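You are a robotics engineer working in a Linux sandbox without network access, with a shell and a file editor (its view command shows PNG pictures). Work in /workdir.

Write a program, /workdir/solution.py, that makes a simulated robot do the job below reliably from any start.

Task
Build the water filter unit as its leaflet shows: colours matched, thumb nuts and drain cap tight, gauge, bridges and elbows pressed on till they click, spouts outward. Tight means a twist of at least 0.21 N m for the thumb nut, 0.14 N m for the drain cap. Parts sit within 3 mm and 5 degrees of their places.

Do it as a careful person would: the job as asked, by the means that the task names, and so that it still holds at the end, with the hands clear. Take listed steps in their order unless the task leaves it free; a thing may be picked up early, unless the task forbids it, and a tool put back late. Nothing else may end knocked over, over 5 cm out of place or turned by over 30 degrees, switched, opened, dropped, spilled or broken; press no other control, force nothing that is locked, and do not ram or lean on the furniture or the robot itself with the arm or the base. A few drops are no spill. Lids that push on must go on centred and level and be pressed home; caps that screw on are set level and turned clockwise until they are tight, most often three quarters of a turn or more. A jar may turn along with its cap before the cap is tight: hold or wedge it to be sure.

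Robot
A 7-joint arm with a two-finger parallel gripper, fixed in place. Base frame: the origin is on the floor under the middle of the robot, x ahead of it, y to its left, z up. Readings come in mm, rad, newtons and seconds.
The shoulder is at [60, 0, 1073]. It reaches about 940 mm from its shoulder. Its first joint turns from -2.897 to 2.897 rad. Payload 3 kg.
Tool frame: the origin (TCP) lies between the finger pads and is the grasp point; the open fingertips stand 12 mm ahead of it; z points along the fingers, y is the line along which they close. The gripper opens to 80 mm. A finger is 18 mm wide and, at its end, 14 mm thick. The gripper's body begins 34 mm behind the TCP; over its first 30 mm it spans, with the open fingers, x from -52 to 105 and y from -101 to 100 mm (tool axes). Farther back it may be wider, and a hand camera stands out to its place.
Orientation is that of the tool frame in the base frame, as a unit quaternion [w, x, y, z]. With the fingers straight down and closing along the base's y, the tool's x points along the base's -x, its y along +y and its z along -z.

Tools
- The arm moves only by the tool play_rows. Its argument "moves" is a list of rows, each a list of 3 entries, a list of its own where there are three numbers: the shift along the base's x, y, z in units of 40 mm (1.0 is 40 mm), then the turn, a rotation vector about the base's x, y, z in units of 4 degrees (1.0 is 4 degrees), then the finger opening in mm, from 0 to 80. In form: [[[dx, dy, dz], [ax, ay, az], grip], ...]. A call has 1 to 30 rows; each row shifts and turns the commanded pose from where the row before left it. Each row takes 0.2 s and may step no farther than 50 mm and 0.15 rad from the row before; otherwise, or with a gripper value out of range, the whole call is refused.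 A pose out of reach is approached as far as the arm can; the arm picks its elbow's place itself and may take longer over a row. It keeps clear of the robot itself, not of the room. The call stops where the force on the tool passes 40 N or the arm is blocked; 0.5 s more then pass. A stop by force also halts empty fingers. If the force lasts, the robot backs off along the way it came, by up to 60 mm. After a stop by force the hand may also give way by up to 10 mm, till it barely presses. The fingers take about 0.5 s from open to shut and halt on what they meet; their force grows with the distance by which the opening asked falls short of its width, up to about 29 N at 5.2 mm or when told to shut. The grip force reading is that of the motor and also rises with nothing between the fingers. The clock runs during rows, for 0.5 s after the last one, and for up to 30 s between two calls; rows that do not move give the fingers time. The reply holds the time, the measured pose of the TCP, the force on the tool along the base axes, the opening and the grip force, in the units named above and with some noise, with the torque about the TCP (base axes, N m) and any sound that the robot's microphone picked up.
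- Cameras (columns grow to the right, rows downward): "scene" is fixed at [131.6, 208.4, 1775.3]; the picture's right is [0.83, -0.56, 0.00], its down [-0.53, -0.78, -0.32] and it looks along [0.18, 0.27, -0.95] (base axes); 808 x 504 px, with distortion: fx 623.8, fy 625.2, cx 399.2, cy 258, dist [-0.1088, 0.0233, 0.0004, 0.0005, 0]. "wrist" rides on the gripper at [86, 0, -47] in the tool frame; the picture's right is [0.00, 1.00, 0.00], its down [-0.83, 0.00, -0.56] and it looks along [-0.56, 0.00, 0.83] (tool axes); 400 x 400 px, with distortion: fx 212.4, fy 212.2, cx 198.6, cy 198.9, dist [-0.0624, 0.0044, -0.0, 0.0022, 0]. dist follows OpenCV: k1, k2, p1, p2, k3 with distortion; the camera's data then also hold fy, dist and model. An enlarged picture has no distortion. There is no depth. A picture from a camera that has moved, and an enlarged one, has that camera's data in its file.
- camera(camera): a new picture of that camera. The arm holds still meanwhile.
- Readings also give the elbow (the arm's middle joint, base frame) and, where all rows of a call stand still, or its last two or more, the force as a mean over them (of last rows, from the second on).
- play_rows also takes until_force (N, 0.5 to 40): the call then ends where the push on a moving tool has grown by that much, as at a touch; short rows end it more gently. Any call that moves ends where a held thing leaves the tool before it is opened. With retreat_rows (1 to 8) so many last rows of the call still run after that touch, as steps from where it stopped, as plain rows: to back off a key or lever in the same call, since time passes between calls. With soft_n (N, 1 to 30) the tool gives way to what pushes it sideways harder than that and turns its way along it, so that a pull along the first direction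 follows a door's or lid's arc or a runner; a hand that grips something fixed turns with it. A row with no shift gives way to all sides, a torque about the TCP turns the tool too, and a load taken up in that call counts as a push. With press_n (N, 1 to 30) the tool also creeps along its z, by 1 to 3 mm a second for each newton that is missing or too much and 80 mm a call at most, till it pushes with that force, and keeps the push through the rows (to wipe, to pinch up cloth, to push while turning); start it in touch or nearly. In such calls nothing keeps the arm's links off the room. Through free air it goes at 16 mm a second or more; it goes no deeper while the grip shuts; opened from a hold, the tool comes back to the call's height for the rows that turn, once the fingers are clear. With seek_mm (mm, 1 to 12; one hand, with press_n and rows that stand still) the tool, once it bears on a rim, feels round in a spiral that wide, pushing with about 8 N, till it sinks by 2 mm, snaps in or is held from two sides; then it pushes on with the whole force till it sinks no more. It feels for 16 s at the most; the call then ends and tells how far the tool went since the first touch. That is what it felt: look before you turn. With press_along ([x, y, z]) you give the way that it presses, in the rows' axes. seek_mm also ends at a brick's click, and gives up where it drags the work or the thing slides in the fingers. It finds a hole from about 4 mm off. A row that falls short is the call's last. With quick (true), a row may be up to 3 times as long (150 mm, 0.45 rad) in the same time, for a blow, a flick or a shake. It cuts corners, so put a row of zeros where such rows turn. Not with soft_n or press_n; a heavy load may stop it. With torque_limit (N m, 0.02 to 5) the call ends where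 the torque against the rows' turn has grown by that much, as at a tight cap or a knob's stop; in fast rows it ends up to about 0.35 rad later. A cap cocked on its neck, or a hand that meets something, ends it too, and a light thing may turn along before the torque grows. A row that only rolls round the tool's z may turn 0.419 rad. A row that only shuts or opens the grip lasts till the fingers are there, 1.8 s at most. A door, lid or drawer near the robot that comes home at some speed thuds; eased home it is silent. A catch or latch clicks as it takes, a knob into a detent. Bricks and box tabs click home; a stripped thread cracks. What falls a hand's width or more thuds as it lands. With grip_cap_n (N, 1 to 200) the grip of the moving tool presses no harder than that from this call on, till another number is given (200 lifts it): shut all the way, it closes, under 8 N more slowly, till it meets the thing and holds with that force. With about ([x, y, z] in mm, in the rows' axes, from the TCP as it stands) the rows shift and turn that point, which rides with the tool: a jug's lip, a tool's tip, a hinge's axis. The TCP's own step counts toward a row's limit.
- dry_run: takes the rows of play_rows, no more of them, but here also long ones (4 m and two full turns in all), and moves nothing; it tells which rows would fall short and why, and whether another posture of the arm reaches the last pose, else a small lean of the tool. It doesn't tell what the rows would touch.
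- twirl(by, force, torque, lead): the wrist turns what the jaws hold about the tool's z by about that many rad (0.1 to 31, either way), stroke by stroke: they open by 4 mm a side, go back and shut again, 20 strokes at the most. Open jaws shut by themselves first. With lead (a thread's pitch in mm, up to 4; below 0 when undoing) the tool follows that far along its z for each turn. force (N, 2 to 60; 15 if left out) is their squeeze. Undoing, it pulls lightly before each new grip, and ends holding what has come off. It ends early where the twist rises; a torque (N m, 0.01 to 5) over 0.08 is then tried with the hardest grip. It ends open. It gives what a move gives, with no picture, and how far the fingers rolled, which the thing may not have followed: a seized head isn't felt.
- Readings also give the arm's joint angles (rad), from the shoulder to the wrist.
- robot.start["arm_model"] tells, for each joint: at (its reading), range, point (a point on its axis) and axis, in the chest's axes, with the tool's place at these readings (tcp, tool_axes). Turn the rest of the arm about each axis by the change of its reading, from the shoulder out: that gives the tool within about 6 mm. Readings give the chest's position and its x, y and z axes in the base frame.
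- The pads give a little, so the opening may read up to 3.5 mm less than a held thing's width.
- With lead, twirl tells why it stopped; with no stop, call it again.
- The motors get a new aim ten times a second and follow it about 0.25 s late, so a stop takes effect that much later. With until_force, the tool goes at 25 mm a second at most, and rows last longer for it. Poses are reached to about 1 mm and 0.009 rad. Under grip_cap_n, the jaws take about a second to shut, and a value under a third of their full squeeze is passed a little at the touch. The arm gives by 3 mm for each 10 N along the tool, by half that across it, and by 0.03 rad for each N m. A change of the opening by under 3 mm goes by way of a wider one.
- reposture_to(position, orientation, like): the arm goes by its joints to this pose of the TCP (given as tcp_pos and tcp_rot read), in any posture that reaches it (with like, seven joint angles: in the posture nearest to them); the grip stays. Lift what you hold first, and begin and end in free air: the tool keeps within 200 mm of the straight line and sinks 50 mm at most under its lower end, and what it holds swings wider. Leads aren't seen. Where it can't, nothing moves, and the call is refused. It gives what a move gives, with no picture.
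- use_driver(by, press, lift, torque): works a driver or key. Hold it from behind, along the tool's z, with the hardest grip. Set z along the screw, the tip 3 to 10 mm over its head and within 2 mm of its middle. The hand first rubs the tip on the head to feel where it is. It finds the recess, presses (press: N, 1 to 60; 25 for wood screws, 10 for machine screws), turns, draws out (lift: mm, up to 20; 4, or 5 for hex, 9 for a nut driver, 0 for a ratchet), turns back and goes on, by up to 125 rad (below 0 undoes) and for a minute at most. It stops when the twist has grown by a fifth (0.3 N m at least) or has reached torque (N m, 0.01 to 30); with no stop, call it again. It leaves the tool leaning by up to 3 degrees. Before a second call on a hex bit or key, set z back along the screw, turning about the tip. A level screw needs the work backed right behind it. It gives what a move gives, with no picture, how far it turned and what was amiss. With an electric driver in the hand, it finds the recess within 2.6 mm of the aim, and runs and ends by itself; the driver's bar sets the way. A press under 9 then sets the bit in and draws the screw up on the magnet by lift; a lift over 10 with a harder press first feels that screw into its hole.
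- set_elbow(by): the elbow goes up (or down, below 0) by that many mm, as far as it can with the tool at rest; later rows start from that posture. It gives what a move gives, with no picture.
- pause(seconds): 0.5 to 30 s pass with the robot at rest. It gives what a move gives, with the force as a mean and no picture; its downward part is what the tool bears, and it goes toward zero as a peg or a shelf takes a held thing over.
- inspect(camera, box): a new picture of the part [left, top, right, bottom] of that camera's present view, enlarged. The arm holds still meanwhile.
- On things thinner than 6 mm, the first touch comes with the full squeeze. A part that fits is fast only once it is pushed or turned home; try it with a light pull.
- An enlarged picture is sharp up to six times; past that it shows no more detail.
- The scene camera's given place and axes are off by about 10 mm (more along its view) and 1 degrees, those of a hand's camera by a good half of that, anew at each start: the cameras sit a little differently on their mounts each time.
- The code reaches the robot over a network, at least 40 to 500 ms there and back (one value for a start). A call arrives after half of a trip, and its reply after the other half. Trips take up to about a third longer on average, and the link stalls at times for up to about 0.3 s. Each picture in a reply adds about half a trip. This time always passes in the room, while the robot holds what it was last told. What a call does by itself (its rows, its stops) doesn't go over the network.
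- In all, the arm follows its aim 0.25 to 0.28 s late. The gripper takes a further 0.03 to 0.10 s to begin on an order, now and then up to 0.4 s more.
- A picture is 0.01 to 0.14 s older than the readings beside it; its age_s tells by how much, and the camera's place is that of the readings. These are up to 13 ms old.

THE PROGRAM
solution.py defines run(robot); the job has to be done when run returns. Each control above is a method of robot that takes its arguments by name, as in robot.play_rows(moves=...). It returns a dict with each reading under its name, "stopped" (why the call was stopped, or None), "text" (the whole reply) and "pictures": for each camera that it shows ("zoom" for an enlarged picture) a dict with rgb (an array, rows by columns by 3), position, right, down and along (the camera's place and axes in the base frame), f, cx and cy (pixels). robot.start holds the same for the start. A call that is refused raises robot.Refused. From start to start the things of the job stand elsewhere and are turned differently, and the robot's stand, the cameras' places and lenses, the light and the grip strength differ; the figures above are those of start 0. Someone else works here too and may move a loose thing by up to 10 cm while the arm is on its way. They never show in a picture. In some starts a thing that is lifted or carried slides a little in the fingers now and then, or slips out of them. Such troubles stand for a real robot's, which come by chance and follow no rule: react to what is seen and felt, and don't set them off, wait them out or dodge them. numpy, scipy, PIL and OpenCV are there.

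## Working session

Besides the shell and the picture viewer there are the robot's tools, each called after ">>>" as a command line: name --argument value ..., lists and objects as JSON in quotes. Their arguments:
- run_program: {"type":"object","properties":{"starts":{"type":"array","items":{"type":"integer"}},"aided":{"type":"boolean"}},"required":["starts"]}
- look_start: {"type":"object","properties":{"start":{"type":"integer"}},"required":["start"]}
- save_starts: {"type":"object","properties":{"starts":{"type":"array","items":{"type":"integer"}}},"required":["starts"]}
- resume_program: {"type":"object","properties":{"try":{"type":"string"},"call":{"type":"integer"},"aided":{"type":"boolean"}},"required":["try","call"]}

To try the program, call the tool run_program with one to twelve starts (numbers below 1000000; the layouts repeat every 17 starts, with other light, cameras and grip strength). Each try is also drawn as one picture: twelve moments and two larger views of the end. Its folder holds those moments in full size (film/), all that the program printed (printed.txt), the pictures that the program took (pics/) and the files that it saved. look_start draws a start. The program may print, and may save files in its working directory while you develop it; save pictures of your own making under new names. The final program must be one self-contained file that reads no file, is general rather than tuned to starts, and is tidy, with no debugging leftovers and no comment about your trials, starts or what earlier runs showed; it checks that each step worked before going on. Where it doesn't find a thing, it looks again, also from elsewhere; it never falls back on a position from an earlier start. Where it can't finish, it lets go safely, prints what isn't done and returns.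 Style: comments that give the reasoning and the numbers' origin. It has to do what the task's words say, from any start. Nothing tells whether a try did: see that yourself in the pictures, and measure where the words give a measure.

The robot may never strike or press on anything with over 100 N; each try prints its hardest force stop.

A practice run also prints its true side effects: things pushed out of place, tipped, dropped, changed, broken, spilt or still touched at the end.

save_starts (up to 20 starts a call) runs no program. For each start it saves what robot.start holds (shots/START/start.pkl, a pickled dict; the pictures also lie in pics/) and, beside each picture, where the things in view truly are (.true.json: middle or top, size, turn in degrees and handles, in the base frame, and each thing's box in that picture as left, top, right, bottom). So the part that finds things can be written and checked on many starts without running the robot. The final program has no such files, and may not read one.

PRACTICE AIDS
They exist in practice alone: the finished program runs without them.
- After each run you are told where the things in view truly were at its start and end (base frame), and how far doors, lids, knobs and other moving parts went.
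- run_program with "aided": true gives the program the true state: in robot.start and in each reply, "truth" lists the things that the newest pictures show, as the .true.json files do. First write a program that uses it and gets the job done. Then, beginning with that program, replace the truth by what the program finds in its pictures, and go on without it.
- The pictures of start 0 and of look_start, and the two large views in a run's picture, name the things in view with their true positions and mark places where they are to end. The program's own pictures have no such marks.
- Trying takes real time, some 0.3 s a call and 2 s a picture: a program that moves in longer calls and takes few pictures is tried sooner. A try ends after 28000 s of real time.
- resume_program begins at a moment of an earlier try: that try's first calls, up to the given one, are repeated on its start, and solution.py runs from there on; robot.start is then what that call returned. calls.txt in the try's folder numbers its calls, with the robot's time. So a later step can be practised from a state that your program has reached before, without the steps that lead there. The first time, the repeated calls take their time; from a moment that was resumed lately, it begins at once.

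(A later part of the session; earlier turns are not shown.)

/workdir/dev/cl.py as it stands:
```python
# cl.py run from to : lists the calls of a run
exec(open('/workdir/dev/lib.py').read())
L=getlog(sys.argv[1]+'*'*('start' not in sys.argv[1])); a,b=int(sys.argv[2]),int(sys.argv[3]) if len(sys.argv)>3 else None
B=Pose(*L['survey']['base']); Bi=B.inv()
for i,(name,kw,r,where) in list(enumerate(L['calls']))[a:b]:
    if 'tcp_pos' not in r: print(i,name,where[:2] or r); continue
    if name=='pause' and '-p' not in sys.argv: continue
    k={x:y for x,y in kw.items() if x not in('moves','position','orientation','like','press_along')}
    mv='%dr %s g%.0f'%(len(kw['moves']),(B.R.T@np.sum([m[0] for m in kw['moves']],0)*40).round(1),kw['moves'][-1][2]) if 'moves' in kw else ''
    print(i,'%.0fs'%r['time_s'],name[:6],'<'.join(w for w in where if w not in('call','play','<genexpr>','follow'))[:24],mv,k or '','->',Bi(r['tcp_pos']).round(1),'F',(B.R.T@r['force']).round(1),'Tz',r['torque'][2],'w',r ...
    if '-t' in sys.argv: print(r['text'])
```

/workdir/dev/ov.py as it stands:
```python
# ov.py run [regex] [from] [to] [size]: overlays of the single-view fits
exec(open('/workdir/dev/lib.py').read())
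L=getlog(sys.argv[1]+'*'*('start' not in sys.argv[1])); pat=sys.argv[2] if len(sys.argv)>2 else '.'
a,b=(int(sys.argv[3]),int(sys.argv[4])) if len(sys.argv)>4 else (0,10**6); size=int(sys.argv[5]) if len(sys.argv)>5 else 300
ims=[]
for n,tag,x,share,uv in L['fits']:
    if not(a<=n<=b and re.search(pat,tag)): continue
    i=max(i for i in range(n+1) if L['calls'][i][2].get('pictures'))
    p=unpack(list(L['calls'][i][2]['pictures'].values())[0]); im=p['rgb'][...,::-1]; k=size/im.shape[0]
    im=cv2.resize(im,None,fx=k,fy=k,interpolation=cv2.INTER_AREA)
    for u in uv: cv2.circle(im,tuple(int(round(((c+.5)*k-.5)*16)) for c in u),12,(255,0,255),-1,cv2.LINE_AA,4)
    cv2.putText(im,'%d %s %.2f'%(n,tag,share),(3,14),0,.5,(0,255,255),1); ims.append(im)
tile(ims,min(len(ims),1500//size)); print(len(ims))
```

View /workdir/start0/pics/000_scene.png

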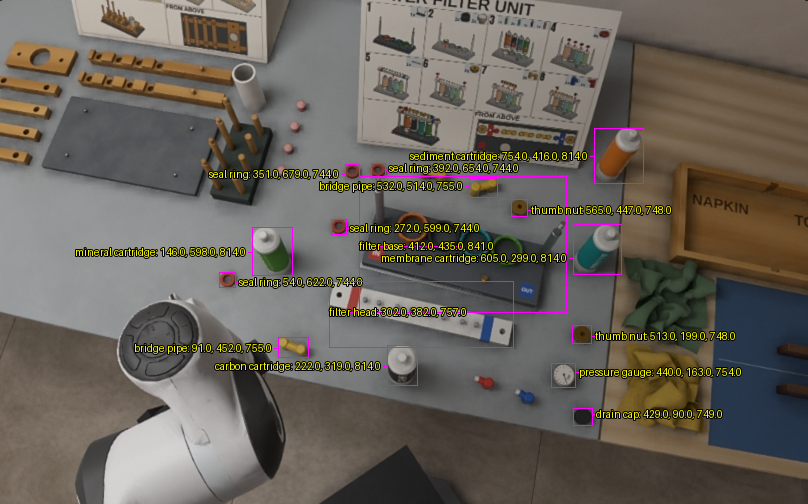

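```bash
cd /workdir && for s in 0 2 4 5; do echo "=== $s"; cat runs/024_start$s/dev.txt | cut -c1-330; done; cat dev/lib.py
```

```text
=== 0

#116 bridge(21,142)>(180,-105) c0.6 L0 s0.0 pin(0.0,0.0)0.05
**[125] Setback: the bridge isn't where it was base(0.1,0.0)0.92
#140 bridge(-75,145)>(180,-105) c0.9 L10 s-0.4 pin(0.3,-1.6)0.93 hold(0.1,0.0,-2.3)0.86 hold(-0.3,0.2,-1.2)0.64
#166 thumb nut(93,122)>(-255,60) c0.2 L20 s0.0 pin(-0.6,-1.2)0.75 hold(-1.1,0.5,1.3)0.69 hold(-1.1,1.1,0.7)0.75
#192 seal ring(-221,117)>(90,165) c1.0 L0 s-0.8 pin(-0.7,0.7)0.93 hold(0.7,-0.7)0.85 hold(0.7,-0.6,-0.3)0.83
#218 gauge(221,-160) c0.1 L0 s0.0 pin(0.3,-1.8)0.47 hold(2.1,-1.4,-0.3)0.76 hold(3.8,-1.5,-4.0)0.59 aim(0.3,0.8)0.83 end(0.3,0.4,-0.3)
#250 drain cap(268,-217) c0.7 L0 s0.0 pin(-0.6,-0.7)0.85 hold(-0.9,0.7,0.8)0.74 hold(0.0,0.0)0.50 aim(-0.2,-0.7)0.82 T(-4,15,13,22,17,19,18,16,16,21,24)True end(1.6,-0.9,-3.5) base(0.3,-1.1,-0.3)0.93
#387 black cartridge(-40,-218) c0.0 L0 s0.0 pin(0.9,0.1)0.87 hold(0.5,-0.4,-0.4)0.86 hold(1.1,-0.7,-0.4)0.78 aim(0.8,-0.6)0.76 end(-0.1,-0.0,0.2) ver(0.0,-0.3,0.1)0.87
#419 teal cartridge(230,56) c0.0 L10 s0.0 pin(-0.5,-1.5)0.81 hold(0.3,-0.3,-0.4)0.88 hold(0.1,-0.4,-0.3)0.75 aim(0.1,-0.7)0.85 end(0.2,0.3,-0.1) ver(0.3,-0.0,0.1)0.85
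#453 green cartridge(-300,-89) c0.3 L0 s0.0 pin(1.5,-1.0)0.70 hold(0.5,-0.4,-0.6)0.75 hold(0.5,-0.2,-0.4)0.81 aim(0.5,-0.4)0.82 end(0.7,0.4,0.0) ver(0.2,-0.2,-0.2)0.65
#488 orange cartridge(241,245) c0.7 L10 s0.0 pin(-0.3,-1.6)0.87 hold(0.2,-0.1)0.90 hold(-0.2,0.1)0.87 aim(0.6,0.3)0.84 end(-0.3,0.9,-0.1) ver(0.2,0.6,-0.0)0.63 base(-0.1,-0.0)0.93
#530 seal ring(-377,-141) c0.2 L0 s0.0 pin(0.2,1.4)0.92 hold(0.6,-0.5,-1.2)0.84 hold(-0.1,-0.1,-0.7)0.88 aim(-0.8,0.3)0.84 end(0.4,0.7,0.1) ver(0.0,0.0,0.0)0.34
**[564] Setback: the seal ring doesn't sit on its seat base(-0.1,-0.1)0.93
#571 seal ring(-214,6) c0.4 L10 s0.0 pin(-1.0,0.7)0.93 hold(0.8,-0.4,-0.3)0.89 hold(-0.7,0.5,-1.2)0.83 aim(-0.5,0.2)0.79
**[606] Setback: the seal ring stuck 6 mm over its seat hold(2.0,-1.1,-0.7)0.91 TRUE(1.4,-0.4,-1.9) t0 base(0.0,-0.2)0.93
#624 seal ring(-215,6) c0.4 L0 s0.0
**[630] Setback: the thumb nut has been moved base(0.1,0.2)0.93
#645 seal ring(-215,6) c0.4 L0 s0.0
**[650] Setback: the thumb nut has been moved base(0.0,-0.0)0.92
#665 seal ring(-215,6) c0.4 L0 s0.0
**[670] Setback: the thumb nut has been moved base(-0.0,0.0)0.93
#685 seal ring(-215,6) c0.4 L0 s0.0
**[690] Setback: the thumb nut has been moved
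**[690] 
cpu 189 s, calls 691, pictures 134
=== 2

#116 thumb nut(199,-3)>(-75,-195) c1.1 L0 s0.0 SW pin(-1.5,0.1)0.86 hold(-0.4,0.1,0.8)0.82 hold(-0.5,0.3,0.7)0.86
#143 teal cartridge(254,82)>(-75,135) c0.3 L0 s0.0 pin(-1.1,-0.6)0.82 hold(0.5,-0.6)0.83 hold(1.0,-0.4)0.84
#169 thumb nut(215,144)>(255,-0) c1.0 L20 s0.0 pin(-0.6,-1.3)0.80 hold(-0.8,-0.1,1.3)0.59 !![188 play_r] stopped in row 7: the held thing left the tool; the commanded pose is now the measured one
**[188] Setback: stopped on the way base(0.1,-0.1)0.92
#203 thumb nut(224,144)>(255,0) c1.0 L20 s-0.4 pin(-0.9,1.6)0.81 hold(-1.0,0.3,1.2)0.65 hold(0.2,-0.4,1.5)0.51
#228 orange cartridge(69,122)>(-150,-105) c0.3 L0 s0.0 pin(-0.9,-1.0)0.86 hold(0.6,-0.7,-0.3)0.85 hold(0.5,-0.6,-0.4)0.85
#253 teal cartridge(-76,136)>(-270,-90) c0.3 L0 s0.0 pin(0.5,-0.7)0.84 hold(0.4,-0.6)0.83 hold(-0.3,-0.7,-0.3)0.90
#279 base(0,0)>(-45,0) c0.0 L0 s0.0 base(1.2,-0.0,0.5)0.92
#298 drain cap(11,102) c1.0 L0 s0.4 pin(1.8,0.5)0.90 hold(0.7,-0.8,-0.4)0.66 hold(0.0,0.0)0.50 aim(0.7,0.1)0.89 T(-2,12,12,13,21,15,24,24)True end(0.5,-0.9,-3.5) base(-0.1,-0.6)0.92
#427 gauge(234,235) c2.8 L50 s0.0 SW pin(0.8,-1.5)0.93 hold(0.4,-0.4,0.3)0.56 hold(3.6,-1.3,0.9)0.83 aim(0.4,0.2)0.81
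**[451] Setback: something was in the way hold(-2.0,1.3)0.74 TRUE(-5.9,0.4,3.3) t4 base(0.3,0.2)0.92
#469 gauge(210,105) c0.3 L20 s0.0 pin(-0.4,-2.6)0.93 hold(2.4,-1.9,2.5)0.78 hold(2.8,-2.7,2.8)0.80 aim(0.0,-0.1)0.83 end(0.1,0.6,-0.2) base(-0.1,-0.6)0.92
#505 teal cartridge(-266,-85) c0.0 L0 s0.0 pin(-0.9,-0.2)0.73 hold(0.3,-0.9,-0.4)0.83 hold(0.8,-0.8)0.86 aim(1.2,-0.2)0.91 end(0.1,0.3,0.1) ver(0.1,-0.4,0.6)0.75
#539 orange cartridge(-147,-101) c0.1 L10 s0.0 pin(-0.7,0.6)0.85 hold(0.7,-0.1)0.85 hold(0.7,-0.4,-0.3)0.81 aim(1.0,0.0)0.87 end(-0.3,0.6,0.1) ver(-0.4,-0.2,0.4)0.87
#572 black cartridge(-241,-16) c0.3 L0 s0.0 pin(2.0,0.4)0.85 hold(0.8,-1.0,-0.6)0.84 hold(0.3,-0.8,-0.3)0.82 aim(1.4,0.5)0.81 end(0.4,0.6,-0.1) ver(0.5,-0.0,0.5)0.88
#606 green cartridge(-215,102) c0.3 L0 s0.0 pin(1.6,0.6)0.84 hold(0.4,-0.6,-0.4)0.89 hold(3.4,0.8,-1.2)0.67 TRUE(-0.1,-0.3,4.6) t0 aim(0.9,0.0)0.85 end(0.2,0.2,4.7) ver(0.6,-0.2,0.4)0.74 base(-0.3,0.4)0.92
#650 seal ring(-302,-144) c0.1 L0 s0.0 pin(-0.5,1.8)0.93 hold(0.6,-0.8,-0.3)0.91 hold(-0.7,0.4,-0.5)0.85 aim(-0.6,-0.7)0.84 end(0.7,1.2,-1.0) ver(0.0,0.0,0.0)0.36
**[684] Setback: the seal ring doesn't sit on its seat base(0.3,-0.2)0.92
#691 seal ring(-222,-117) c0.5 L0 s0.0 pin(-0.6,2.7)0.85 hold(0.2,-0.7,-0.4)0.90 hold(-0.9,-0.1,-0.3)0.86 aim(-0.6,-0.2)0.82
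**[724] Setback: the seal ring stuck 8 mm over its seat hold(0.9,-0.8,0.3)0.87 base(-0.2,0.1)0.92
#742 seal ring(-224,-115) c0.5 L0 s0.0 pin(0.3,0.8)0.91 hold(0.7,-0.6,-0.3)0.91 hold(-0.6,0.1,-0.6)0.87 aim(-0.4,-0.3)0.83
**[775] Setback: the seal ring stuck 7 mm over its seat hold(1.8,-1.3,-0.8)0.91 TRUE(2.2,-0.2,-1.0) t0 base(0.2,0.0)0.92
#793 seal ring(-225,-114) c0.5 L0 s0.0 pin(0.6,-0.1)0.86 hold(0.3,-0.5,-0.4)0.91 hold(-0.8,0.2,-0.4)0.80 aim(-0.7,-0.1)0.83
**[826] Setback: the seal ring stuck 7 mm over its seat hold(1.4,-1.4,-0.4)0.91 base(0.1,-0.1)0.92
#844 seal ring(-225,-114) c0.5 L0 s0.0 pin(0.4,0.0)0.86 hold(0.7,-1.0)0.91 hold(-1.1,0.0)0.68 aim(-0.7,0.1)0.84
**[879] Setback: the seal ring stuck 8 mm over its seat
**[879] 
cpu 279 s, calls 880, pictures 163
=== 4

#116 bridge(-87,130)>(-270,-15) c0.7 L20 s0.0 pin(0.6,-1.0)0.80 hold(0.3,-0.1,-0.3)0.58 hold(0.3,-0.2)0.69
#141 orange cartridge(230,89)>(-255,-120) c0.4 L0 s0.0 pin(-0.2,0.2)0.83 hold(0.3,-0.5)0.86 hold(0.7,-0.7)0.73
#168 thumb nut(293,137)>(30,-210) c0.9 L30 s0.0 pin(-2.1,-1.7)0.72 hold(-1.3,0.8)0.72 hold(-0.9,0.8)0.80
#198 green cartridge(78,138)>(-330,-75) c0.4 L0 s0.0 pin(-0.6,-0.0)0.82 hold(0.4,-0.8)0.85 hold(0.5,-0.7)0.81
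#225 blue elbow(163,143)>(-270,30) c1.5 L20 s-0.4 pin(0.1,-0.3,-30.6)0.71   REFUSED reposture_to it found no way there; nothing moved

**[241] Setback: the fingers missed the blue elbow base(0.3,0.2)0.93
#248 blue elbow(163,143)>(-270,30) c1.2 L10 s-1.2 pin(0.6,0.0,2.4)0.79 hold(1.0,-0.9,-2.9)0.70 hold(1.3,-0.7,-2.9)0.80
#276 gauge(269,25) c0.2 L20 s0.0 pin(1.2,-0.6)0.93 hold(2.4,-1.4,2.2)0.87 hold(3.6,-2.0,3.4)0.65 aim(-0.7,0.3)0.80 end(0.2,-0.4,0.2)
#310 drain cap(-24,-205) c0.6 L0 s0.0 pin(0.8,0.7)0.89 hold(0.0,-0.4)0.90 hold(0.0,0.0)0.50 aim(0.9,0.1)0.86 T(-5,15,10,17,19,22,20)True end(0.7,-1.0,-2.9) base(0.2,-0.7)0.93
#442 teal cartridge(204,-53) c0.0 L0 s0.0 pin(-0.3,0.1)0.68 hold(0.7,-0.8,-0.4)0.71 hold(0.1,-0.0)0.68 aim(0.2,-0.1)0.90 end(0.3,0.4,0.2) ver(1.0,-0.3,0.7)0.73
#475 black cartridge(-332,-161) c0.0 L10 s0.0
**[481] Setback: the orange cartridge has been moved base(0.1,0.1)0.93
#497 black cartridge(-332,-161) c0.0 L10 s0.0
**[503] Setback: the orange cartridge has been moved base(-0.1,-0.1)0.93
#519 black cartridge(-332,-161) c0.0 L10 s0.0
**[525] Setback: the orange cartridge has been moved base(0.1,0.1)0.93
#545 black cartridge(-332,-161) c0.0 L10 s0.0 pin(0.4,0.0)0.81 hold(-0.0,-0.3,-0.3)0.89 hold(1.0,-0.9)0.78 aim(-0.0,-0.0)0.76 end(0.1,-0.0,0.8) ver(-0.0,0.9,0.6)0.78
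#586 green cartridge(-330,-75) c0.3 L0 s0.0 pin(-0.3,-0.0)0.81 hold(0.9,-0.5,-0.4)0.90 hold(1.1,-1.0)0.80 aim(0.2,0.2)0.82 end(-0.2,0.2,0.0) ver(0.9,-0.3,0.3)0.71
#620 orange cartridge(-255,-120) c0.4 L0 s0.0 pin(-0.0,-0.2)0.80 hold(0.4,-0.6,-0.3)0.85 hold(0.1,-0.7)0.81 aim(-0.1,-0.3)0.87 end(0.1,0.7,-0.1) ver(0.2,0.3,0.5)0.87 base(0.1,-0.2)0.93
#660 seal ring(-205,-48) c0.1 L0 s0.0 pin(-1.2,1.3)0.92 hold(0.8,-0.8,-0.3)0.88 hold(-1.0,0.2,-0.7)0.84 aim(0.4,0.2)0.85 end(0.5,0.2,-1.2) ver(-0.0,-0.1,0.3)0.69
#694 seal ring(-97,-208) c0.1 L0 s0.0 pin(0.3,-0.7)0.93 hold(1.2,-1.2,-0.7)0.87 hold(1.0,-0.8)0.90 aim(0.3,1.0)0.80 end(-0.2,0.7,0.1) ver(0.6,-0.1,0.7)0.79
#727 seal ring(-207,15) c0.4 L0 s0.0 pin(0.1,1.0)0.91 hold(0.7,-0.7,-0.4)0.90 hold(0.8,-1.0)0.79 aim(0.9,-0.0)0.68 end(-0.0,0.7,-0.3) ver(0.8,-0.2,0.7)0.74
#761 seal ring(-336,-0) c0.4 L10 s0.0 pin(-0.2,0.9)0.93 hold(0.6,-0.8)0.90 hold(0.9,-0.9)0.90 aim(0.6,-0.3)0.80 end(-0.0,0.5,-0.1) ver(-0.1,-0.0,0.5)0.78 base(-0.0,0.1)0.92
#801 head(7,-136) c0.3 L0 s0.0 pin(-0.3,-0.5)0.93 hold(0.3,-0.2)0.75 hold(0.2,-0.7)0.61 end(0.4,0.5,-0.2) ver(-0.0,-0.4,0.1)0.87 base(0.0,-0.2)0.93
#838 thumb nut(30,-209) c0.0 L0 s0.0 pin(0.8,0.5)0.88 hold(-0.4,-0.0,0.5)0.84 hold(-0.4,0.1)0.84 aim(-0.3,0.2)0.59 T(1,12,12,11,9,8,-3,3,19,20,21,26,21,23,32,22,19,16,13,10,10,8,9,1,13)False T(4,26,27,24,17,9,17,8,10,-1,1,16,23,31,20,15,14,21,13,16,5,12,-3,6,22)False T(3,7,8,3,-3,-2,7,26,35,21,25,23,18,12,15,2,0,-6,-2,27,19,25,2
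#1126 thumb nut(158,-220) c0.0 L0 s0.0 pin(-0.2,-0.5)0.86 hold(-0.2,-0.1,0.9)0.78 hold(-1.4,0.2)0.74 aim(0.0,0.4)0.61 SEEK T(-14,4,11,10,8,9,5,13,14,14,22,18,27,38,34)True end(0.1,1.1,0.2) base(0.2,0.2)0.93
#1229 bridge(-184,-183) c0.0 L0 s0.0 pin(1.3,0.1,-0.9)0.83 hold(0.4,-0.8,1.1)0.79 hold(0.1,-0.0)0.77 aim(0.3,0.6)0.61 end(-0.7,-0.1,-0.2)
#1259 bridge(94,-208) c0.0 L0 s0.0 pin(0.7,0.6,-0.3)0.88 hold(0.5,-0.8,0.9)0.50 hold(0.3,-0.4,-0.3)0.69 aim(0.5,0.7)0.59 end(-0.4,-0.4,-0.2)
#1291 bridge(-270,-16) c0.4 L10 s0.0 pin(-0.3,1.7,0.3)0.87 hold(0.3,-0.7)0.39 hold(0.0,0.0)0.50 aim(-0.0,0.4)0.72 end(-0.1,0.2,-0.4) base(0.0,0.1)0.93
#1329 red elbow(221,-127) c0.0 L0 s0.0 pin(-0.4,0.5,-2.2)0.80 hold(-2.3,1.1,2.0)0.47 hold(0.0,-0.2,2.1)0.67 aim(0.2,0.7)0.57 end(0.2,-0.3,-0.4)
#1360 blue elbow(-270,30) c0.1 L10 s0.0 pin(0.1,0.4)0.75 hold(0.7,-0.6,-3.1)0.72 hold(0.8,0.6)0.40 aim(0.6,0.3)0.51 SEEK end(-1.0,0.3,-0.2) base(-0.1,0.0)0.93
**[1399] 
cpu 299 s, calls 1400, pictures 204
=== 5

#116 bridge(-17,140)>(-105,-180) c1.0 L10 s0.0 pin(0.0,0.0)0.07
**[125] Setback: the bridge isn't where it was base(-0.3,0.1)0.92
#140 thumb nut(61,132)>(-105,-180) c0.4 L10 s0.0 pin(0.7,-0.0)0.81 hold(-0.6,-0.1,1.0)0.72 hold(0.0,0.0)0.50
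#167 teal cartridge(266,40)>(-45,120) c0.4 L20 s0.0 pin(-0.3,0.1)0.87 hold(0.1,-0.4)0.86 hold(0.5,-0.9)0.90
#193 orange cartridge(262,103)>(-285,90) c0.8 L30 s0.0 pin(-1.1,-0.3)0.88 hold(0.6,-1.2,-0.6)0.93 hold(0.7,-1.2,-0.4)0.93
#220 black cartridge(-229,37)>(195,-195) c0.3 L0 s0.0 pin(0.6,-0.3)0.83 hold(0.1,-0.8,-0.5)0.83 hold(0.3,-0.5)0.84
#247 black cartridge(195,-195)>(-165,-165) c0.3 L0 s0.0 pin(-0.3,0.5)0.77 hold(0.6,-0.4,-0.3)0.82 hold(0.9,-0.6,-0.3)0.85
#272 seal ring(-257,-56)>(195,-195) c0.2 L0 s0.0 pin(-1.6,0.2)0.85 hold(1.1,-0.8,-0.3)0.88 hold(1.5,-0.2,-0.4)0.91
#298 teal cartridge(-45,121)>(15,-165) c0.3 L0 s0.0 pin(-0.1,-1.1)0.83 hold(0.8,-0.3,-0.3)0.88 hold(0.8,-0.7)0.88
#324 teal cartridge(15,-165)>(-225,135) c0.5 L10 s0.0 pin(-0.3,-0.2)0.86 hold(0.1,-0.6,-0.3)0.87 hold(0.7,-0.9,-0.3)0.92
#350 base(0,0)>(-100,-0) c0.1 L0 s0.0
**[357] Setback: something was in the way base(-0.2,-0.0)0.92
#364 gauge(208,-128) c0.0 L10 s0.0 pin(1.2,2.1)0.87 hold(2.6,-1.5,-0.7)0.79 hold(2.5,-1.3)0.56 aim(0.1,1.1)0.78 end(-0.1,0.4,-0.1)
#394 drain cap(257,-187) c0.6 L0 s0.0 pin(0.6,0.8)0.87 hold(-0.7,0.1)0.79 hold(0.0,0.0)0.50 aim(0.7,1.0)0.85 T(-3,15,13,18,17,16,8,12)False T(-4,10,19,20,18,22,21)True end(0.8,0.3,-2.5) base(-0.5,-0.1)0.92
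#533 black cartridge(-164,-166) c0.0 L0 s0.0 pin(-0.3,-0.3)0.69 hold(0.8,-0.8,-0.6)0.82 hold(0.4,-0.4)0.82 aim(0.3,0.2)0.87 end(-0.2,-0.1,0.0) ver(0.1,-0.6,0.8)0.89
#565 teal cartridge(-225,134) c0.2 L10 s0.0 pin(-0.2,-1.2)0.76 hold(1.0,-0.5,-0.3)0.83 hold(0.7,-0.1)0.87 aim(0.5,0.2)0.88 end(0.0,0.5,0.2) ver(-0.5,-0.1,0.3)0.85
#600 orange cartridge(-284,89) c0.3 L0 s0.0 pin(-1.5,0.0)0.89 hold(0.5,-0.3,-0.3)0.92 hold(1.0,-0.9)0.82 aim(0.5,0.4)0.89 end(1.0,0.7,-0.2) ver(-0.2,0.2,0.4)0.88
#634 green cartridge(-245,187) c0.5 L0 s0.0 pin(-0.0,-0.8)0.87 hold(1.0,-0.8,-0.5)0.82
**[651] Setback: no clear way there
**[652] Setback: no clear way there
**[653] Setback: no clear way there
**[654] Setback: no clear way there
**[655] Setback: no clear way there
**[655] 
cpu 201 s, calls 656, pictures 115
import glob, pickle, re, json, sys
from scipy.ndimage import gaussian_filter1d
for f in sorted(glob.glob('/workdir/src/*.py')): exec(compile(open(f).read(),f,'exec'))
np.set_printoptions(precision=2,suppress=True,linewidth=170)
def draw(view,solids,paints=None,k=1,tag=''):
    im=cv2.resize(view.rgb[...,::-1],None,fx=k,fy=k,interpolation=cv2.INTER_CUBIC)
    paints=paints or list({s.colour for s in solids if s.colour})
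    try:
        P,N,C=outline(view,solids,paints)
        for u in view.project(P): cv2.circle(im,tuple(int(round(((a+.5)*k-.5)*16)) for a in u),14,(255,0,255),-1,cv2.LINE_AA,4)
    except ValueError: pass
    cv2.putText(im,tag,(3,12),0,.45,(0,255,255),1)
    return im
def tile(ims,cols,out='/workdir/dev/t.png',size=None):
    if size: ims=[cv2.resize(i,None,fx=size/max(i.shape[:2]),fy=size/max(i.shape[:2]),interpolation=cv2.INTER_AREA) for i in ims]
    h=max(i.shape[0] for i in ims); w=max(i.shape[1] for i in ims)
    rows=-(-len(ims)//cols); W=np.zeros((rows*h,cols*w,3),np.uint8)
    for i,im in enumerate(ims): W[i//cols*h:i//cols*h+im.shape[0],i%cols*w:i%cols*w+im.shape[1]]=im
    cv2.imwrite(out,W)
def load(run,pat,fix=None):
    out=[]
    for e in pickle.load(open(glob.glob(f'/workdir/runs/{run}*/log.pkl')[0],'rb')):
        if re.search(pat,e['tag']):
            v=View(e['pic'],fix); v.tag=e['tag']; v.state=e.get('state'); out.append(v)
    return out
def shape_fit(views,make,x0,reaches=(2,1.2,.8,.5),paints=None,prior=3.0,label=''):
    """make(x)->placed solids; gradient edges where the paint isn't a known one."""
    x0=np.array(x0,float); x=x0.copy()
    for reach in reaches:
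        S=make(x); M=[]
        for v in views:
            try: P,N,C=outline(v,S,paints or list({s.colour for s in S if s.colour}))
            except ValueError: continue
            if len(P)<5: continue
            uv=v.project(P); sc=v.px_per_mm(P.mean(0)); R=int(max(2,reach*sc))
            own=np.argmin([np.abs((P@s.faces[:,:3].T+s.faces[:,3]).max(1))+np.array([abs(cv2.pointPolygonTest(h,tuple(map(float,u)),True)) for u in uv]) for s in S for h in [cv2.convexHull(v.project(s.points).astype(np.float32))]],axis=0)
            st=np.arange(-R-3,R+4); rgb=v.sample(uv[:,None]+N[:,None]*st[:,None])
            g=np.linalg.norm(gaussian_filter1d(rgb,.8,axis=1,order=1),axis=2)
            k=np.argmax(g[:,3:-3]*(1-.4*abs(st[3:-3])/R),1)+3; r=np.arange(len(k))
            a,b,c=g[r,k-1],g[r,k],g[r,k+1]; o=st[k]+np.clip(.5*(c-a)/np.maximum(2*b-a-c,1e-6),-.7,.7); f=b>2.5
            kn=np.isin(C,list(HUES))
            if kn.any(): o[kn],f[kn]=find_edges(v,uv[kn],N[kn],C[kn],R)
            M.append((v,own[f],(uv+N*o[:,None])[f],sc))
        def res(x):
            S=make(x); out=[]
            for v,own,E,sc in M:
                H=[cv2.convexHull(v.project(s.points).astype(np.float32)) for s in S]
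                out+=[cv2.pointPolygonTest(H[i],(float(e[0]),float(e[1])),True)/sc for i,e in zip(own,E)]
            return np.array(out)
        for it in range(3):
            r=res(x); J=np.column_stack([(res(x+d)-r)/.05 for d in np.eye(len(x))*.05])
            w=1/(1+(r/(reach*.4))**2)**2/.15**2*.2
            H=J.T*w@J+np.eye(len(x))/prior**2
            x=x-np.linalg.solve(H,J.T@(w*r)+(x-x0)/prior**2)
    print(label,x,'\n     sd',np.sqrt(np.diag(np.linalg.inv(H))),'med',np.median(abs(r)).round(3),len(r))
    return x
def start(s):
    d=pickle.load(open(f'/workdir/shots/{s}/start.pkl','rb'))
    T=json.load(open(f'/workdir/shots/{s}/pics/000_scene.true.json'))['things']
    b=[t for t in T if t['name']=='filter base'][0]
    return d,T,Pose.flat(b['centre'][0],b['centre'][1],740,b['yaw']*DEG)
def scene_fix(v,T):
    P=np.array([t['centre'] for t in T if t['size'][2]<31 and 'box' in t]); U=np.array([[(t['box'][0]+t['box'][2])/2-.5,(t['box'][1]+t['box'][3])/2-.5] for t in T if t['size'][2]<31 and 'box' in t])
    r=least_squares(lambda x:np.append((v.project(P,v.given.nudged(x))-U).ravel(),x/[10,10,15,.02,.02,.02]*.5),np.zeros(6),loss='soft_l1')
    return r.x
def tp(st):
    w,x,y,z=st['tcp_rot']; return Pose(st['tcp_pos'],Rotation.from_quat([x,y,z,w]).as_matrix())
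def getlog(run):
    return pickle.load(open(sorted(glob.glob(f'/workdir/runs/{run}/log.pkl'))[-1],'rb'))
def unpack(p): return {**p,'rgb':cv2.imdecode(p['rgb'],1)}
def shots(L,pat='.',cal=None):
    """Views of the calls whose stack matches pat; cal = dict(fix, offset, gain)."""
    out=[]; st=None
    for i,(name,kw,r,where) in enumerate(L['calls']):
        if 'tcp_pos' in r: st=r
        if r.get('pictures') and re.search(pat,' '.join(where)):
            for cam,p in r['pictures'].items():
                p=unpack(p); hand=kw.get('camera',cam)=='wrist'
                if cal and hand: p['position']=p['position']-cal['offset']
                v=View(p,cal['fix'] if cal and hand else None); v.tool=tp(st); v.state=st; v.i=i; v.tag='%d %s'%(i,' '.join(where[1:3])); v.age=p.get('age_s'); v.truth=r.get('truth')
                if hand: v.hiders=placed(finger_solids(st['width']),v.tool,hide=True)
                v.balance(cal['gain'] if cal and hand else None); out.append(v)
    return out
KN={k.name:k for k in KINDS+[BASE]}
def runof(s): return '01%d_start%d'%(7 if s<6 else 8,s)
def things_of(run,L=None):
    import os
    f=f'/workdir/runs/{run}/known.pkl'
    return [Thing(KN[n],Pose(p,R)) for n,p,R in (pickle.load(open(f,'rb')) if os.path.exists(f) else (L or getlog(run))['things'])]
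```

```bash
cd /workdir && for s in 6 7 8 9; do echo "=== $s"; cat runs/024_start$s/dev.txt | cut -c1-260 | grep -v "ver(.*)0\.[6-9][0-9]$"; done; OMP_NUM_THREADS=1 python3 dev/ov.py 024_start0 ver 540 570 400 && cp dev/t.png dev/t1.png; OMP_NUM_THREADS=1 python3 dev/ov.py 024_start4 ver 660 800 370
```

```text
=== 6

#116 teal cartridge(198,119)>(-135,-210) c0.3 L0 s0.0 pin(0.1,-0.1)0.82 hold(1.1,-0.4)0.81 !![133 play_r] stopped in row 7: the held thing left the tool; the commanded pose is now the measured one
**[133] Setback: stopped on the way base(0.0,0.2)0.93
#148 teal cartridge(196,118)>(-135,-210) c0.3 L0 s0.0 pin(0.3,0.3)0.75 hold(0.5,-0.3)0.72 hold(0.2,-0.1)0.75
#173 blue elbow(188,47)>(240,180) c1.7 L20 s0.8 pin(0.5,0.8,-4.1)0.81 hold(-2.5,1.1,-0.7)0.70 hold(-1.3,0.2,3.6)0.80
#200 gauge(105,-211) c0.0 L10 s0.0 pin(5.5,5.0)0.18
**[211] Setback: the gauge isn't where it was base(-0.2,-0.2)0.93
#226 gauge(159,-185) c0.0 L0 s0.0 pin(2.3,0.6)0.53 hold(1.2,-1.1)0.80 hold(3.1,-2.1,0.3)0.85 aim(-0.1,0.3)0.87 SEEK end(0.5,1.9,0.7)
#258 drain cap(245,-126) c0.7 L0 s0.0 pin(-0.0,1.5)0.91 hold(0.8,-0.5,-0.3)0.77 hold(0.3,-0.3,0.6)0.83 aim(1.3,0.5)0.80 T(-1,14,20,20)True end(1.0,-1.4,-2.5) base(-0.1,-0.3)0.93
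#452 green cartridge(-264,117) c0.3 L0 s0.0 pin(1.1,-0.5)0.87 hold(0.4,-0.6,-0.5)0.85 !![470 play_r] heard: thud stopped in row 14: the held thing left the tool; the commanded pose is now the measured one
**[470] Setback: stopped on the way base(0.0,0.0)0.93
#650 orange cartridge(44,142) c0.4 L0 s0.0
**[655] Setback: the seal ring has been moved base(-0.2,-0.0)0.93
**[1039] Setback: no way to go on base(0.2,0.0)0.93
**[1206] Setback: no way to go on base(-0.1,-0.1)0.93
**[1373] Setback: no way to go on
**[1373] 
cpu 497 s, calls 1374, pictures 357
=== 7

#116 thumb nut(100,114)>(-285,0) c0.7 L0 s-0.8 pin(-1.1,-0.9)0.90 hold(-0.8,0.5)0.84 hold(-0.0,0.6,0.3)0.80
#142 red elbow(203,14)>(-195,-90) c1.2 L0 s0.0 pin(-1.2,-0.7,0.8)0.73 hold(-1.7,1.0,1.7)0.46 hold(1.5,1.6,0.6)0.36
**[166] Setback: something was in the way hold(1.7,1.4,0.6)0.31
**[172] Setback: something was in the way hold(2.1,1.9,0.8)0.35 !![178 play_r] stopped in row 13: the held thing left the tool; the commanded pose is now the measured one
**[178] Setback: something was in the way base(0.3,-0.0)0.93
#194 orange cartridge(278,117)>(-255,75) c0.4 L0 s0.0 pin(-1.1,-1.3)0.86 hold(0.5,-0.1,-0.5)0.82 hold(0.2,-0.3,-0.4)0.70
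#219 thumb nut(178,127)>(-315,-105) c0.9 L20 s0.8 pin(-2.9,-1.1)0.86 hold(-0.2,-0.2,-0.5)0.71 hold(-0.2,0.6,-0.7)0.48
#248 blue elbow(201,76)>(255,90) c0.6 L20 s0.0 pin(-0.4,0.1,25.3)0.70 hold(0.2,0.9,-0.3)0.86 hold(0.2,0.4,0.3)0.89
#275 black cartridge(-30,118)>(45,120) c0.3 L0 s0.0 pin(0.2,-1.1)0.80 hold(0.1,0.0,-0.5)0.85 hold(0.1,0.3,-0.5)0.85
#301 base(0,0)>(-0,-25) c0.0 L0 s0.0 base(-0.1,0.4,0.6)0.93
#320 green cartridge(-241,167)>(180,135) c0.3 L0 s0.0 pin(1.0,-2.2)0.77 hold(0.7,-0.0,-0.6)0.81 hold(0.4,-0.0,-0.3)0.87
#345 seal ring(-135,138)>(-225,-15) c1.2 L10 s-0.4
**[351] Setback: the thumb nut has been moved base(-0.3,0.2)0.93
#378 seal ring(-135,138)>(-225,-15) c1.2 L10 s-0.4
**[383] Setback: the black cartridge has been moved base(0.4,-0.1)0.93
#410 seal ring(-135,138)>(-225,-15) c1.2 L10 s-0.4
**[415] Setback: the thumb nut has been moved base(-0.3,-0.2)0.93
#442 seal ring(-135,138)>(-225,-15) c1.2 L10 s-0.4
**[447] Setback: the black cartridge has been moved
**[447] 
cpu 233 s, calls 448, pictures 105
=== 8

#116 orange cartridge(186,165)>(270,-90) c0.6 L20 s0.0 pin(-0.5,-1.5)0.79 hold(0.6,-0.3,-0.3)0.87 hold(0.7,-0.6)0.87
#142 teal cartridge(241,60)>(-285,-15) c0.3 L0 s0.0 pin(-0.8,0.1)0.83 hold(0.1,-0.5,-0.4)0.83 hold(-0.1,-0.5)0.86
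#168 thumb nut(147,96)>(45,-195) c1.2 L10 s-1.2 pin(-0.2,0.9)0.87 hold(-0.8,0.3,0.9)0.89 hold(-1.8,-2.0,-0.5)0.50 TRUE(-0.1,0.5,-2.8) t2
#195 orange cartridge(270,-90)>(45,120) c0.4 L0 s0.0 pin(0.4,-0.2)0.82 hold(0.7,-0.6,-0.4)0.89 hold(0.4,-0.6)0.87
#221 red elbow(212,-9)>(270,-90) c0.4 L0 s0.0 pin(0.5,-0.0,-2.2)0.73 hold(0.5,-0.3,-2.7)0.90 hold(0.6,-0.3,-2.6)0.86
#247 thumb nut(267,-12)>(-30,-195) c0.2 L0 s0.4 pin(1.4,0.3)0.93 hold(-0.6,0.2)0.89 hold(-0.3,-0.2,-0.6)0.82
#273 orange cartridge(45,121)>(-90,-195) c0.3 L0 s0.0 pin(-0.6,-0.6)0.84 hold(-0.0,-0.7,-0.4)0.90 hold(-0.2,-0.6,-0.3)0.88
#300 base(0,0)>(100,0) c0.1 L0 s0.0
**[306] Setback: something was in the way base(-0.2,-1.4,-0.5)0.65
#313 gauge(205,-180) c0.0 L10 s0.0 pin(1.2,1.5)0.90 hold(0.3,-0.5,0.4)0.82 hold(3.3,-1.5,-0.4)0.69 aim(0.3,2.1)0.59 SEEK end(-0.1,0.7,0.0)
**[348] Setback: no way to go on base(0.2,-0.6)0.64
**[355] Setback: no way to go on base(0.5,-2.1,-1.1)0.57 base(-0.1,-0.1)0.92
**[368] Setback: no way to go on base(-0.1,-1.2,-0.4)0.65
**[375] Setback: no way to go on base(0.4,-2.5,-1.1)0.58 base(-0.2,0.0)0.92
**[388] Setback: no way to go on base(-0.1,-1.1,-0.4)0.64
**[395] Setback: no way to go on
**[395] 
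cpu 236 s, calls 396, pictures 96
=== 9

#116 teal cartridge(242,-18)>(60,-210) c0.3 L0 s0.0
**[122] Setback: the drain cap has been moved base(0.1,-0.1)0.93
#137 teal cartridge(242,-17)>(60,-210) c0.3 L0 s0.0 pin(-0.3,0.7)0.73 hold(0.3,-1.0,-0.7)0.71 hold(0.3,-0.7,-0.4)0.70
#162 orange cartridge(37,137)>(-255,-135) c0.5 L0 s0.0 pin(-2.0,-0.1)0.82 hold(-0.1,-0.2)0.83 hold(0.3,-0.2)0.86
#189 thumb nut(102,96)>(240,-30) c0.8 L0 s-0.4 pin(-1.0,0.9)0.87 hold(0.0,-0.0)0.57 hold(-0.4,-0.0)0.87
#216 green cartridge(-225,55)>(-180,-165) c0.3 L0 s0.0 pin(-1.3,-0.3)0.80 hold(-0.0,-0.5,-0.4)0.88 hold(-0.3,-0.3)0.88
#242 black cartridge(-314,9)>(-60,-180) c0.3 L0 s0.0 pin(0.0,-0.5)0.88 hold(0.2,-0.5,-0.5)0.81 hold(0.2,-0.2,-0.3)0.88
#267 bridge(-239,-29)>(-315,-15) c0.3 L10 s0.0 pin(0.0,0.0)0.07
**[277] Setback: the bridge isn't where it was base(-0.0,0.2)0.93
#292 bridge(-220,48)>(-315,-15) c0.6 L0 s-0.4 pin(0.1,-0.7,-0.7)0.93 hold(-0.0,-0.5,-1.5)0.77 hold(-1.0,0.3,-1.3)0.69
#318 base(0,0)>(-100,0) c0.0 L0 s0.0 base(0.1,0.0)0.93
#337 gauge(224,73)>(-315,-60) c1.0 L30 s0.0 pin(0.5,-0.2)0.93 hold(0.4,-0.1)0.90 hold(-0.8,0.4,-0.9)0.86
#364 thumb nut(217,150)>(-195,105) c4.8 L50 s0.8 SW pin(-0.1,0.3)0.60 hold(-1.0,1.9,-0.3)0.79 hold(-2.8,2.9,-1.7)0.85
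#393 gauge(-314,-60) c0.1 L10 s0.0 pin(-0.8,-0.3)0.79 hold(1.8,-1.1)0.80 hold(2.7,-1.3,0.8)0.63 aim(-0.9,-0.3)0.89 SEEK end(0.0,-0.5,0.2)
#427 drain cap(205,-112) c0.6 L0 s0.0 pin(-0.6,1.7)0.87 hold(0.7,-0.8)0.82 hold(0.3,-0.6,0.5)0.83 aim(0.4,0.1)0.82 T(0,15,14,14,20,25)True end(1.7,-1.0,-2.4) base(0.4,-0.9)0.93
#882 thumb nut(245,-29) c0.1 L0 s0.0 pin(0.3,-0.2)0.91 hold(0.1,0.1)0.74 hold(-0.3,-0.0,-0.3)0.88 aim(-0.2,-0.8)0.61 T(-5,18,10,20,14,28,28,17,2,5,21,41,26,44)True end(-1.0,2.3,0.5) base(0.7,0.6)0.93
#981 thumb nut(-197,104) c0.9 L0 s-0.8 SW pin(3.3,-0.8)0.93 hold(0.2,0.4,-0.5)0.87 hold(0.4,0.4,-0.5)0.86 aim(-0.6,0.1)0.59 SEEK T(-3,11,12,8,19,18,27,27,46)True end(0.5,0.1,0.7) base(-0.1,-0.1)0.93
#1077 bridge(190,-204) c0.0 L0 s0.0 pin(1.0,0.5,-0.4)0.89 hold(-1.1,0.3,-0.9)0.75 hold(-1.6,0.1,-0.3)0.69 aim(-0.2,0.4)0.66 end(-0.3,0.0,-0.1)
#1107 bridge(-311,-16) c0.0 L0 s0.0 pin(-0.5,0.0,-0.4)0.85 hold(-0.2,-0.0,-1.0)0.82 hold(-1.4,-0.0,-0.3)0.68 aim(-0.3,0.4)0.63 end(0.3,-0.2,-0.2)
#1141 bridge(259,-149) c0.0 L0 s0.0 pin(0.0,1.4,-0.6)0.86 hold(-0.3,-0.1,-0.8)0.81 hold(-1.3,0.1)0.62 aim(-0.1,0.1)0.81 SEEK end(-0.5,0.1,-0.0) base(0.1,-1.5,-0.5)0.66
#1180 red elbow(-28,-222) c0.0 L0 s0.0 pin(2.5,-0.8,0.3)0.78 hold(-0.8,-0.5,2.9)0.84 hold(-1.0,0.1,2.9)0.76 aim(-1.2,2.3)0.51 SEEK end(-3.1,1.2,-0.1)
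#1214 blue elbow(260,-72) c0.1 L0 s0.0 pin(0.4,1.4,2.8)0.58
**[1225] Setback: something was in the way base(-0.3,-0.1)0.93
#1232 blue elbow(258,-86) c0.1 L0 s0.0 pin(2.3,2.6,-0.4)0.57
**[1242] Setback: something was in the way base(-0.1,-0.3)0.93
#1249 blue elbow(258,-82) c0.1 L0 s0.0 pin(1.4,2.0,6.8)0.57
**[1259] Setback: something was in the way base(0.3,0.2)0.93
#1266 blue elbow(257,-80) c0.1 L0 s0.0 pin(1.3,0.9,2.5)0.57
**[1276] Setback: something was in the way base(-0.1,-0.4)0.93
#1283 blue elbow(257,-78) c0.1 L0 s0.0 pin(1.6,2.3,14.2)0.58 hold(-1.2,-0.4,-0.3)0.44 hold(-1.0,-0.3,1.6)0.54 aim(-0.0,-0.4)0.80 end(-0.7,0.4,0.1) base(0.0,0.4)0.93
**[1323] 
cpu 369 s, calls 1324, pictures 229
1
4
```

View /workdir/dev/t1.png

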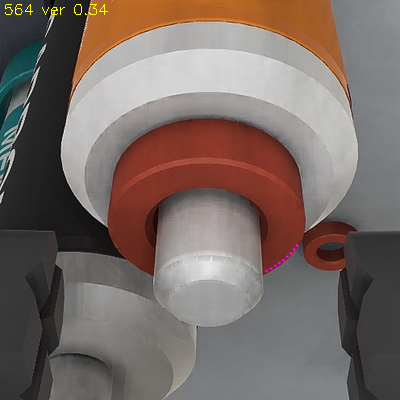

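View /workdir/dev/t.png

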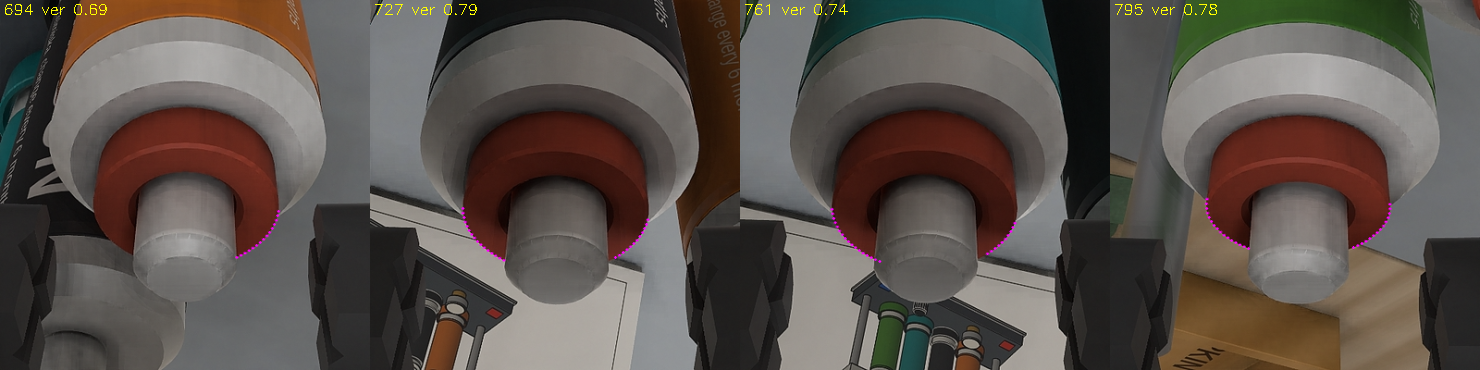

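```bash
cd /workdir && export OMP_NUM_THREADS=1; python3 dev/cl.py 024_start2 184 190 | cut -c1-200; python3 dev/cl.py 024_start6 130 135| cut -c1-200;  python3 dev/cl.py 024_start6 467 472| cut -c1-200; python3 dev/cl.py 024_start7 150 180| cut -c1-200; python3 dev/cl.py 024_start5 350 358| cut -c1-200; python3 dev/cl.py 024_start8 300 307| cut -c1-200
```

```text
184 310s play_r stand<fingers<grasp<take 1r [0. 0. 0.] g0  -> [221.3 143.6  19.8] F [ 0.3 -1.1  0.4] Tz -0.01 w 28.3 
186 inspect ['zoom', 'look']
187 313s play_r rise<take<carry_out<_car 3r [ 0.  0. 10.] g0  -> [220.9 143.9  30. ] F [-0.6  0.2 -1.6] Tz 0.0 w 28.3 
188 315s play_r travel<come_over<set_dow 14r [  37.6 -143.6  164.8] g0  -> [224.9 136.6 189.5] F [ 0.4 -0.2 -0.8] Tz 0.01 w 0.0 stopped in row 7: the held thing left th
189 316s play_r rise<recover<work<run<ru 4r [ 0.  0. 30.] g0  -> [224.  137.3 219.9] F [ 0.5 -0.1 -0.5] Tz -0.02 w 0.0 
131 inspect ['zoom', 'look']
132 173s play_r rise<take<carry_out<_car 3r [ 0.  0. 10.] g0  -> [198.2 119.9 126.7] F [-0.5  0.6 -1.4] Tz -0.02 w 43.6 
133 175s play_r travel<come_over<set_dow 21r [-332.5 -329.6  165.6] g0  -> [162.5 108.7 292.8] F [-2.2  0.5  0.6] Tz -0.01 w 0.1 stopped in row 7: the held thing left th
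134 176s play_r rise<recover<work<run<ru 4r [ 0.  0. 30.] g0  -> [165.3 108.6 321.2] F [ 0.2  0.9 -0.5] Tz 0.01 w 0.1 
468 inspect ['zoom', 'look']
469 730s play_r rise<take<carry_out<_car 3r [ 0.  0. 10.] g0  -> [-263.2  117.6  133.5] F [ 0.3 -0.4 -1.6] Tz -0.02 w 43.5 
470 733s play_r travel<come_over<fit<car 19r [347.2 -93.4 180. ] g0  -> [-74.5 107.7 329.4] F [2.2 1.1 1.2] Tz -0.01 w 0.0 stopped in row 14: the held thing left t
471 735s play_r rise<recover<work<run<ru 4r [ 0.  0. 30.] g0  -> [-77.2 107.5 357.9] F [-0.2 -0.8  0.3] Tz -0.01 w 0.0 
150 270s repost settle<lower<grasp<take<   -> [203.5  21.4  50.3] F [ 0.1 -0.6 -0.1] Tz -0.02 w 35.4 
152 inspect ['zoom', 'pinpoint']
153 274s play_r lower<grasp<take<carry_o 3r [ -0.4  -1.  -28.3] g35 {'until_force': 3.5} -> [202.5  20.   21.2] F [0.1 0.2 0.9] Tz 0.02 w 35.4 
154 276s repost settle<lower<grasp<take<   -> [203.1  19.9  20.3] F [ 0.6 -0.3 -0.5] Tz 0.02 w 35.4 
156 278s play_r stand<fingers<grasp<take 1r [0. 0. 0.] g0  -> [203.   19.9  20.3] F [-0.2 -1.1  0.3] Tz -0.02 w 16.3 
158 inspect ['zoom', 'look']
159 281s play_r rise<take<carry_out<_car 3r [ 0.  0. 10.] g0  -> [203.   20.   29.6] F [-1.1  0.9  0.4] Tz -0.03 w 16.3 
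160 288s play_r travel<come_over<set_dow 30r [-310.5  -44.8  220. ] g0  -> [-108.   -24.5  249.5] F [ 0.   0.6 -0.4] Tz 0.01 w 15.7 
161 291s play_r travel<come_over<set_dow 8r [-88.8 -52.   -0. ] g0  -> [-196.   -76.3  249.6] F [ 0.8 -0.4  0.4] Tz 0.0 w 15.7 
162 292s repost settle<travel<come_over<   -> [-196.2  -76.6  249.9] F [-0.4  0.4 -0.2] Tz 0.01 w 15.7 
163 294s play_r travel<come_over<set_dow 2r [ -0.1  -0.2 -54.6] g0  -> [-196.3  -75.   195.9] F [-0.3  0.8 -0.3] Tz -0.04 w 15.7 
165 inspect ['zoom', 'look']
166 304s play_r lower<set_down<carry_out 13r [  -0.1   -1.9 -168.5] g0 {'until_force': 3.5} -> [-196.9  -79.3   30.6] F [-0.2 -0.7  0.8] Tz -0.02 w 15.7 stopped in row 13: the force on the tool
167 306s play_r rise<recover<work<run<ru 6r [ 0.  0. 25.] g0 {'until_force': 15} -> [-196.5  -79.    55.9] F [-0.9 -0.6  0. ] Tz -0.02 w 15.7 
168 309s play_r travel<come_over<set_dow 10r [  0.4   2.3 140. ] g0  -> [-195.7  -77.5  195. ] F [ 1.3 -0.2 -1.1] Tz -0.02 w 15.7 
169 310s repost settle<travel<come_over<   -> [-195.4  -76.5  196.3] F [-0.4  0.1 -0.7] Tz -0.01 w 15.7 
171 inspect ['zoom', 'look']
172 320s play_r lower<set_down<recover<w 13r [  -0.7   -0.1 -168.9] g0 {'until_force': 3.5} -> [-196.5  -77.1   30.8] F [0.2 1.  0.9] Tz 0.01 w 15.7 stopped in row 13: the force on the tool
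173 322s play_r rise<recover<work<run<ru 6r [ 0.  0. 25.] g0 {'until_force': 15} -> [-195.8  -77.2   56.1] F [-0.2  1.2  0.7] Tz 0.03 w 15.7 
174 324s play_r travel<come_over<set_dow 6r [ -0.4   0.4 140. ] g0  -> [-197.3  -76.3  194.9] F [-0.2 -1.1 -0.7] Tz 0.03 w 15.7 
175 325s repost settle<travel<come_over<   -> [-196.   -76.7  196.4] F [-0.3  0.   0. ] Tz 0.0 w 15.7 
177 inspect ['zoom', 'look']
178 335s play_r lower<set_down<recover<w 13r [  -0.2    0.1 -168.9] g0 {'until_force': 3.5} -> [-195.9  -75.9   29. ] F [-0.5 -0.1  1.2] Tz 0.02 w 0.0 stopped in row 13: the held thing left t
179 336s play_r rise<recover<work<run<ru 4r [ 0.  0. 30.] g0  -> [-196.5  -75.7   58.9] F [ 1.3 -0.  -0.1] Tz 0.01 w 0.0 
350 622s play_r rise<let_go<_let_go2<set 7r [ 0.   0.  53.2] g53  -> [-224.9  134.1  170.9] F [0.3 0.2 0.1] Tz -0.04 w 52.9 
351 627s play_r stand<fingers<grasp<slid 1r [0. 0. 0.] g71  -> [-225.   134.2  170.7] F [-0.1 -1.   0.2] Tz 0.01 w 71.1 
352 631s play_r travel<come_over<grasp<s 17r [ 197.6 -110.1   20. ] g71  -> [-27.4  23.9 190.8] F [ 0.6 -0.   0. ] Tz -0.04 w 71.1 
353 632s repost settle<travel<come_over<   -> [-27.7  24.3 190.8] F [-0.5  0.2  0.2] Tz -0.03 w 71.1 
354 633s play_r travel<come_over<grasp<s 1r [ 0.3 -0.2 -3.5] g71  -> [-27.6  24.  187. ] F [-0.2  0.6  0.1] Tz -0.01 w 71.1 
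356 camera ['wide', 'review']
357 640s play_r lower<grasp<slide<carry_ 11r [   0.1    0.1 -144.2] g71 {'until_force': 3.5} -> [-26.5  25.6  98.7] F [ 0.5 -0.   0.9] Tz -0.04 w 71.1 stopped in row 8: the force on the tool 
300 630s play_r rise<let_go<_let_go2<set 7r [ 0.   0.  53.7] g54  -> [ -78.4 -191.7  170.9] F [ 0.8  0.3 -0.1] Tz 0.0 w 53.8 
301 637s play_r stand<fingers<grasp<slid 1r [0. 0. 0.] g71  -> [ -78.4 -191.6  170.8] F [-0.5  0.8  0.4] Tz -0.03 w 71.7 
302 641s play_r travel<come_over<grasp<s 18r [ 46.6 223.3  16.5] g71  -> [-30.9  32.8 186.8] F [ 0.7  0.3 -0.4] Tz 0.02 w 71.7 
303 642s repost settle<travel<come_over<   -> [-31.6  31.3 187.3] F [-0.5 -0.1 -0.3] Tz -0.01 w 71.7 
305 camera ['wide', 'review']
306 648s play_r lower<grasp<slide<carry_ 11r [  -0.1    0.5 -144.2] g71 {'until_force': 3.5} -> [-32.1  31.5 132.2] F [-0.6 -0.2  0.7] Tz -0.02 w 71.7 stopped in row 6: the force on the tool 
```

```bash
cd /workdir && ls runs/024_start6 runs/024_start6/film; cat runs/024_start6/printed.txt | tail -20 | cut -c1-600
```

```text
runs/024_start6:
calls.txt
dev.txt
film
film.png
log.pkl
marks.pkl
pics
printed.txt
solution.py

runs/024_start6/film:
00_0s.png
01_50s.png
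02_97s.png
03_164s.png
04_269s.png
05_426s.png
06_653s.png
07_879s.png
08_1101s.png
09_1292s.png
10_1619s.png
11_1974s.png
[133] Setback: stopped on the way
[211] Setback: the gauge isn't where it was
[470] Setback: stopped on the way
[655] Setback: the seal ring has been moved
[1039] Setback: no way to go on
[1206] Setback: no way to go on
[1373] Setback: no way to go on
[1373] cpu 497 s, calls 1374, pictures 357
```

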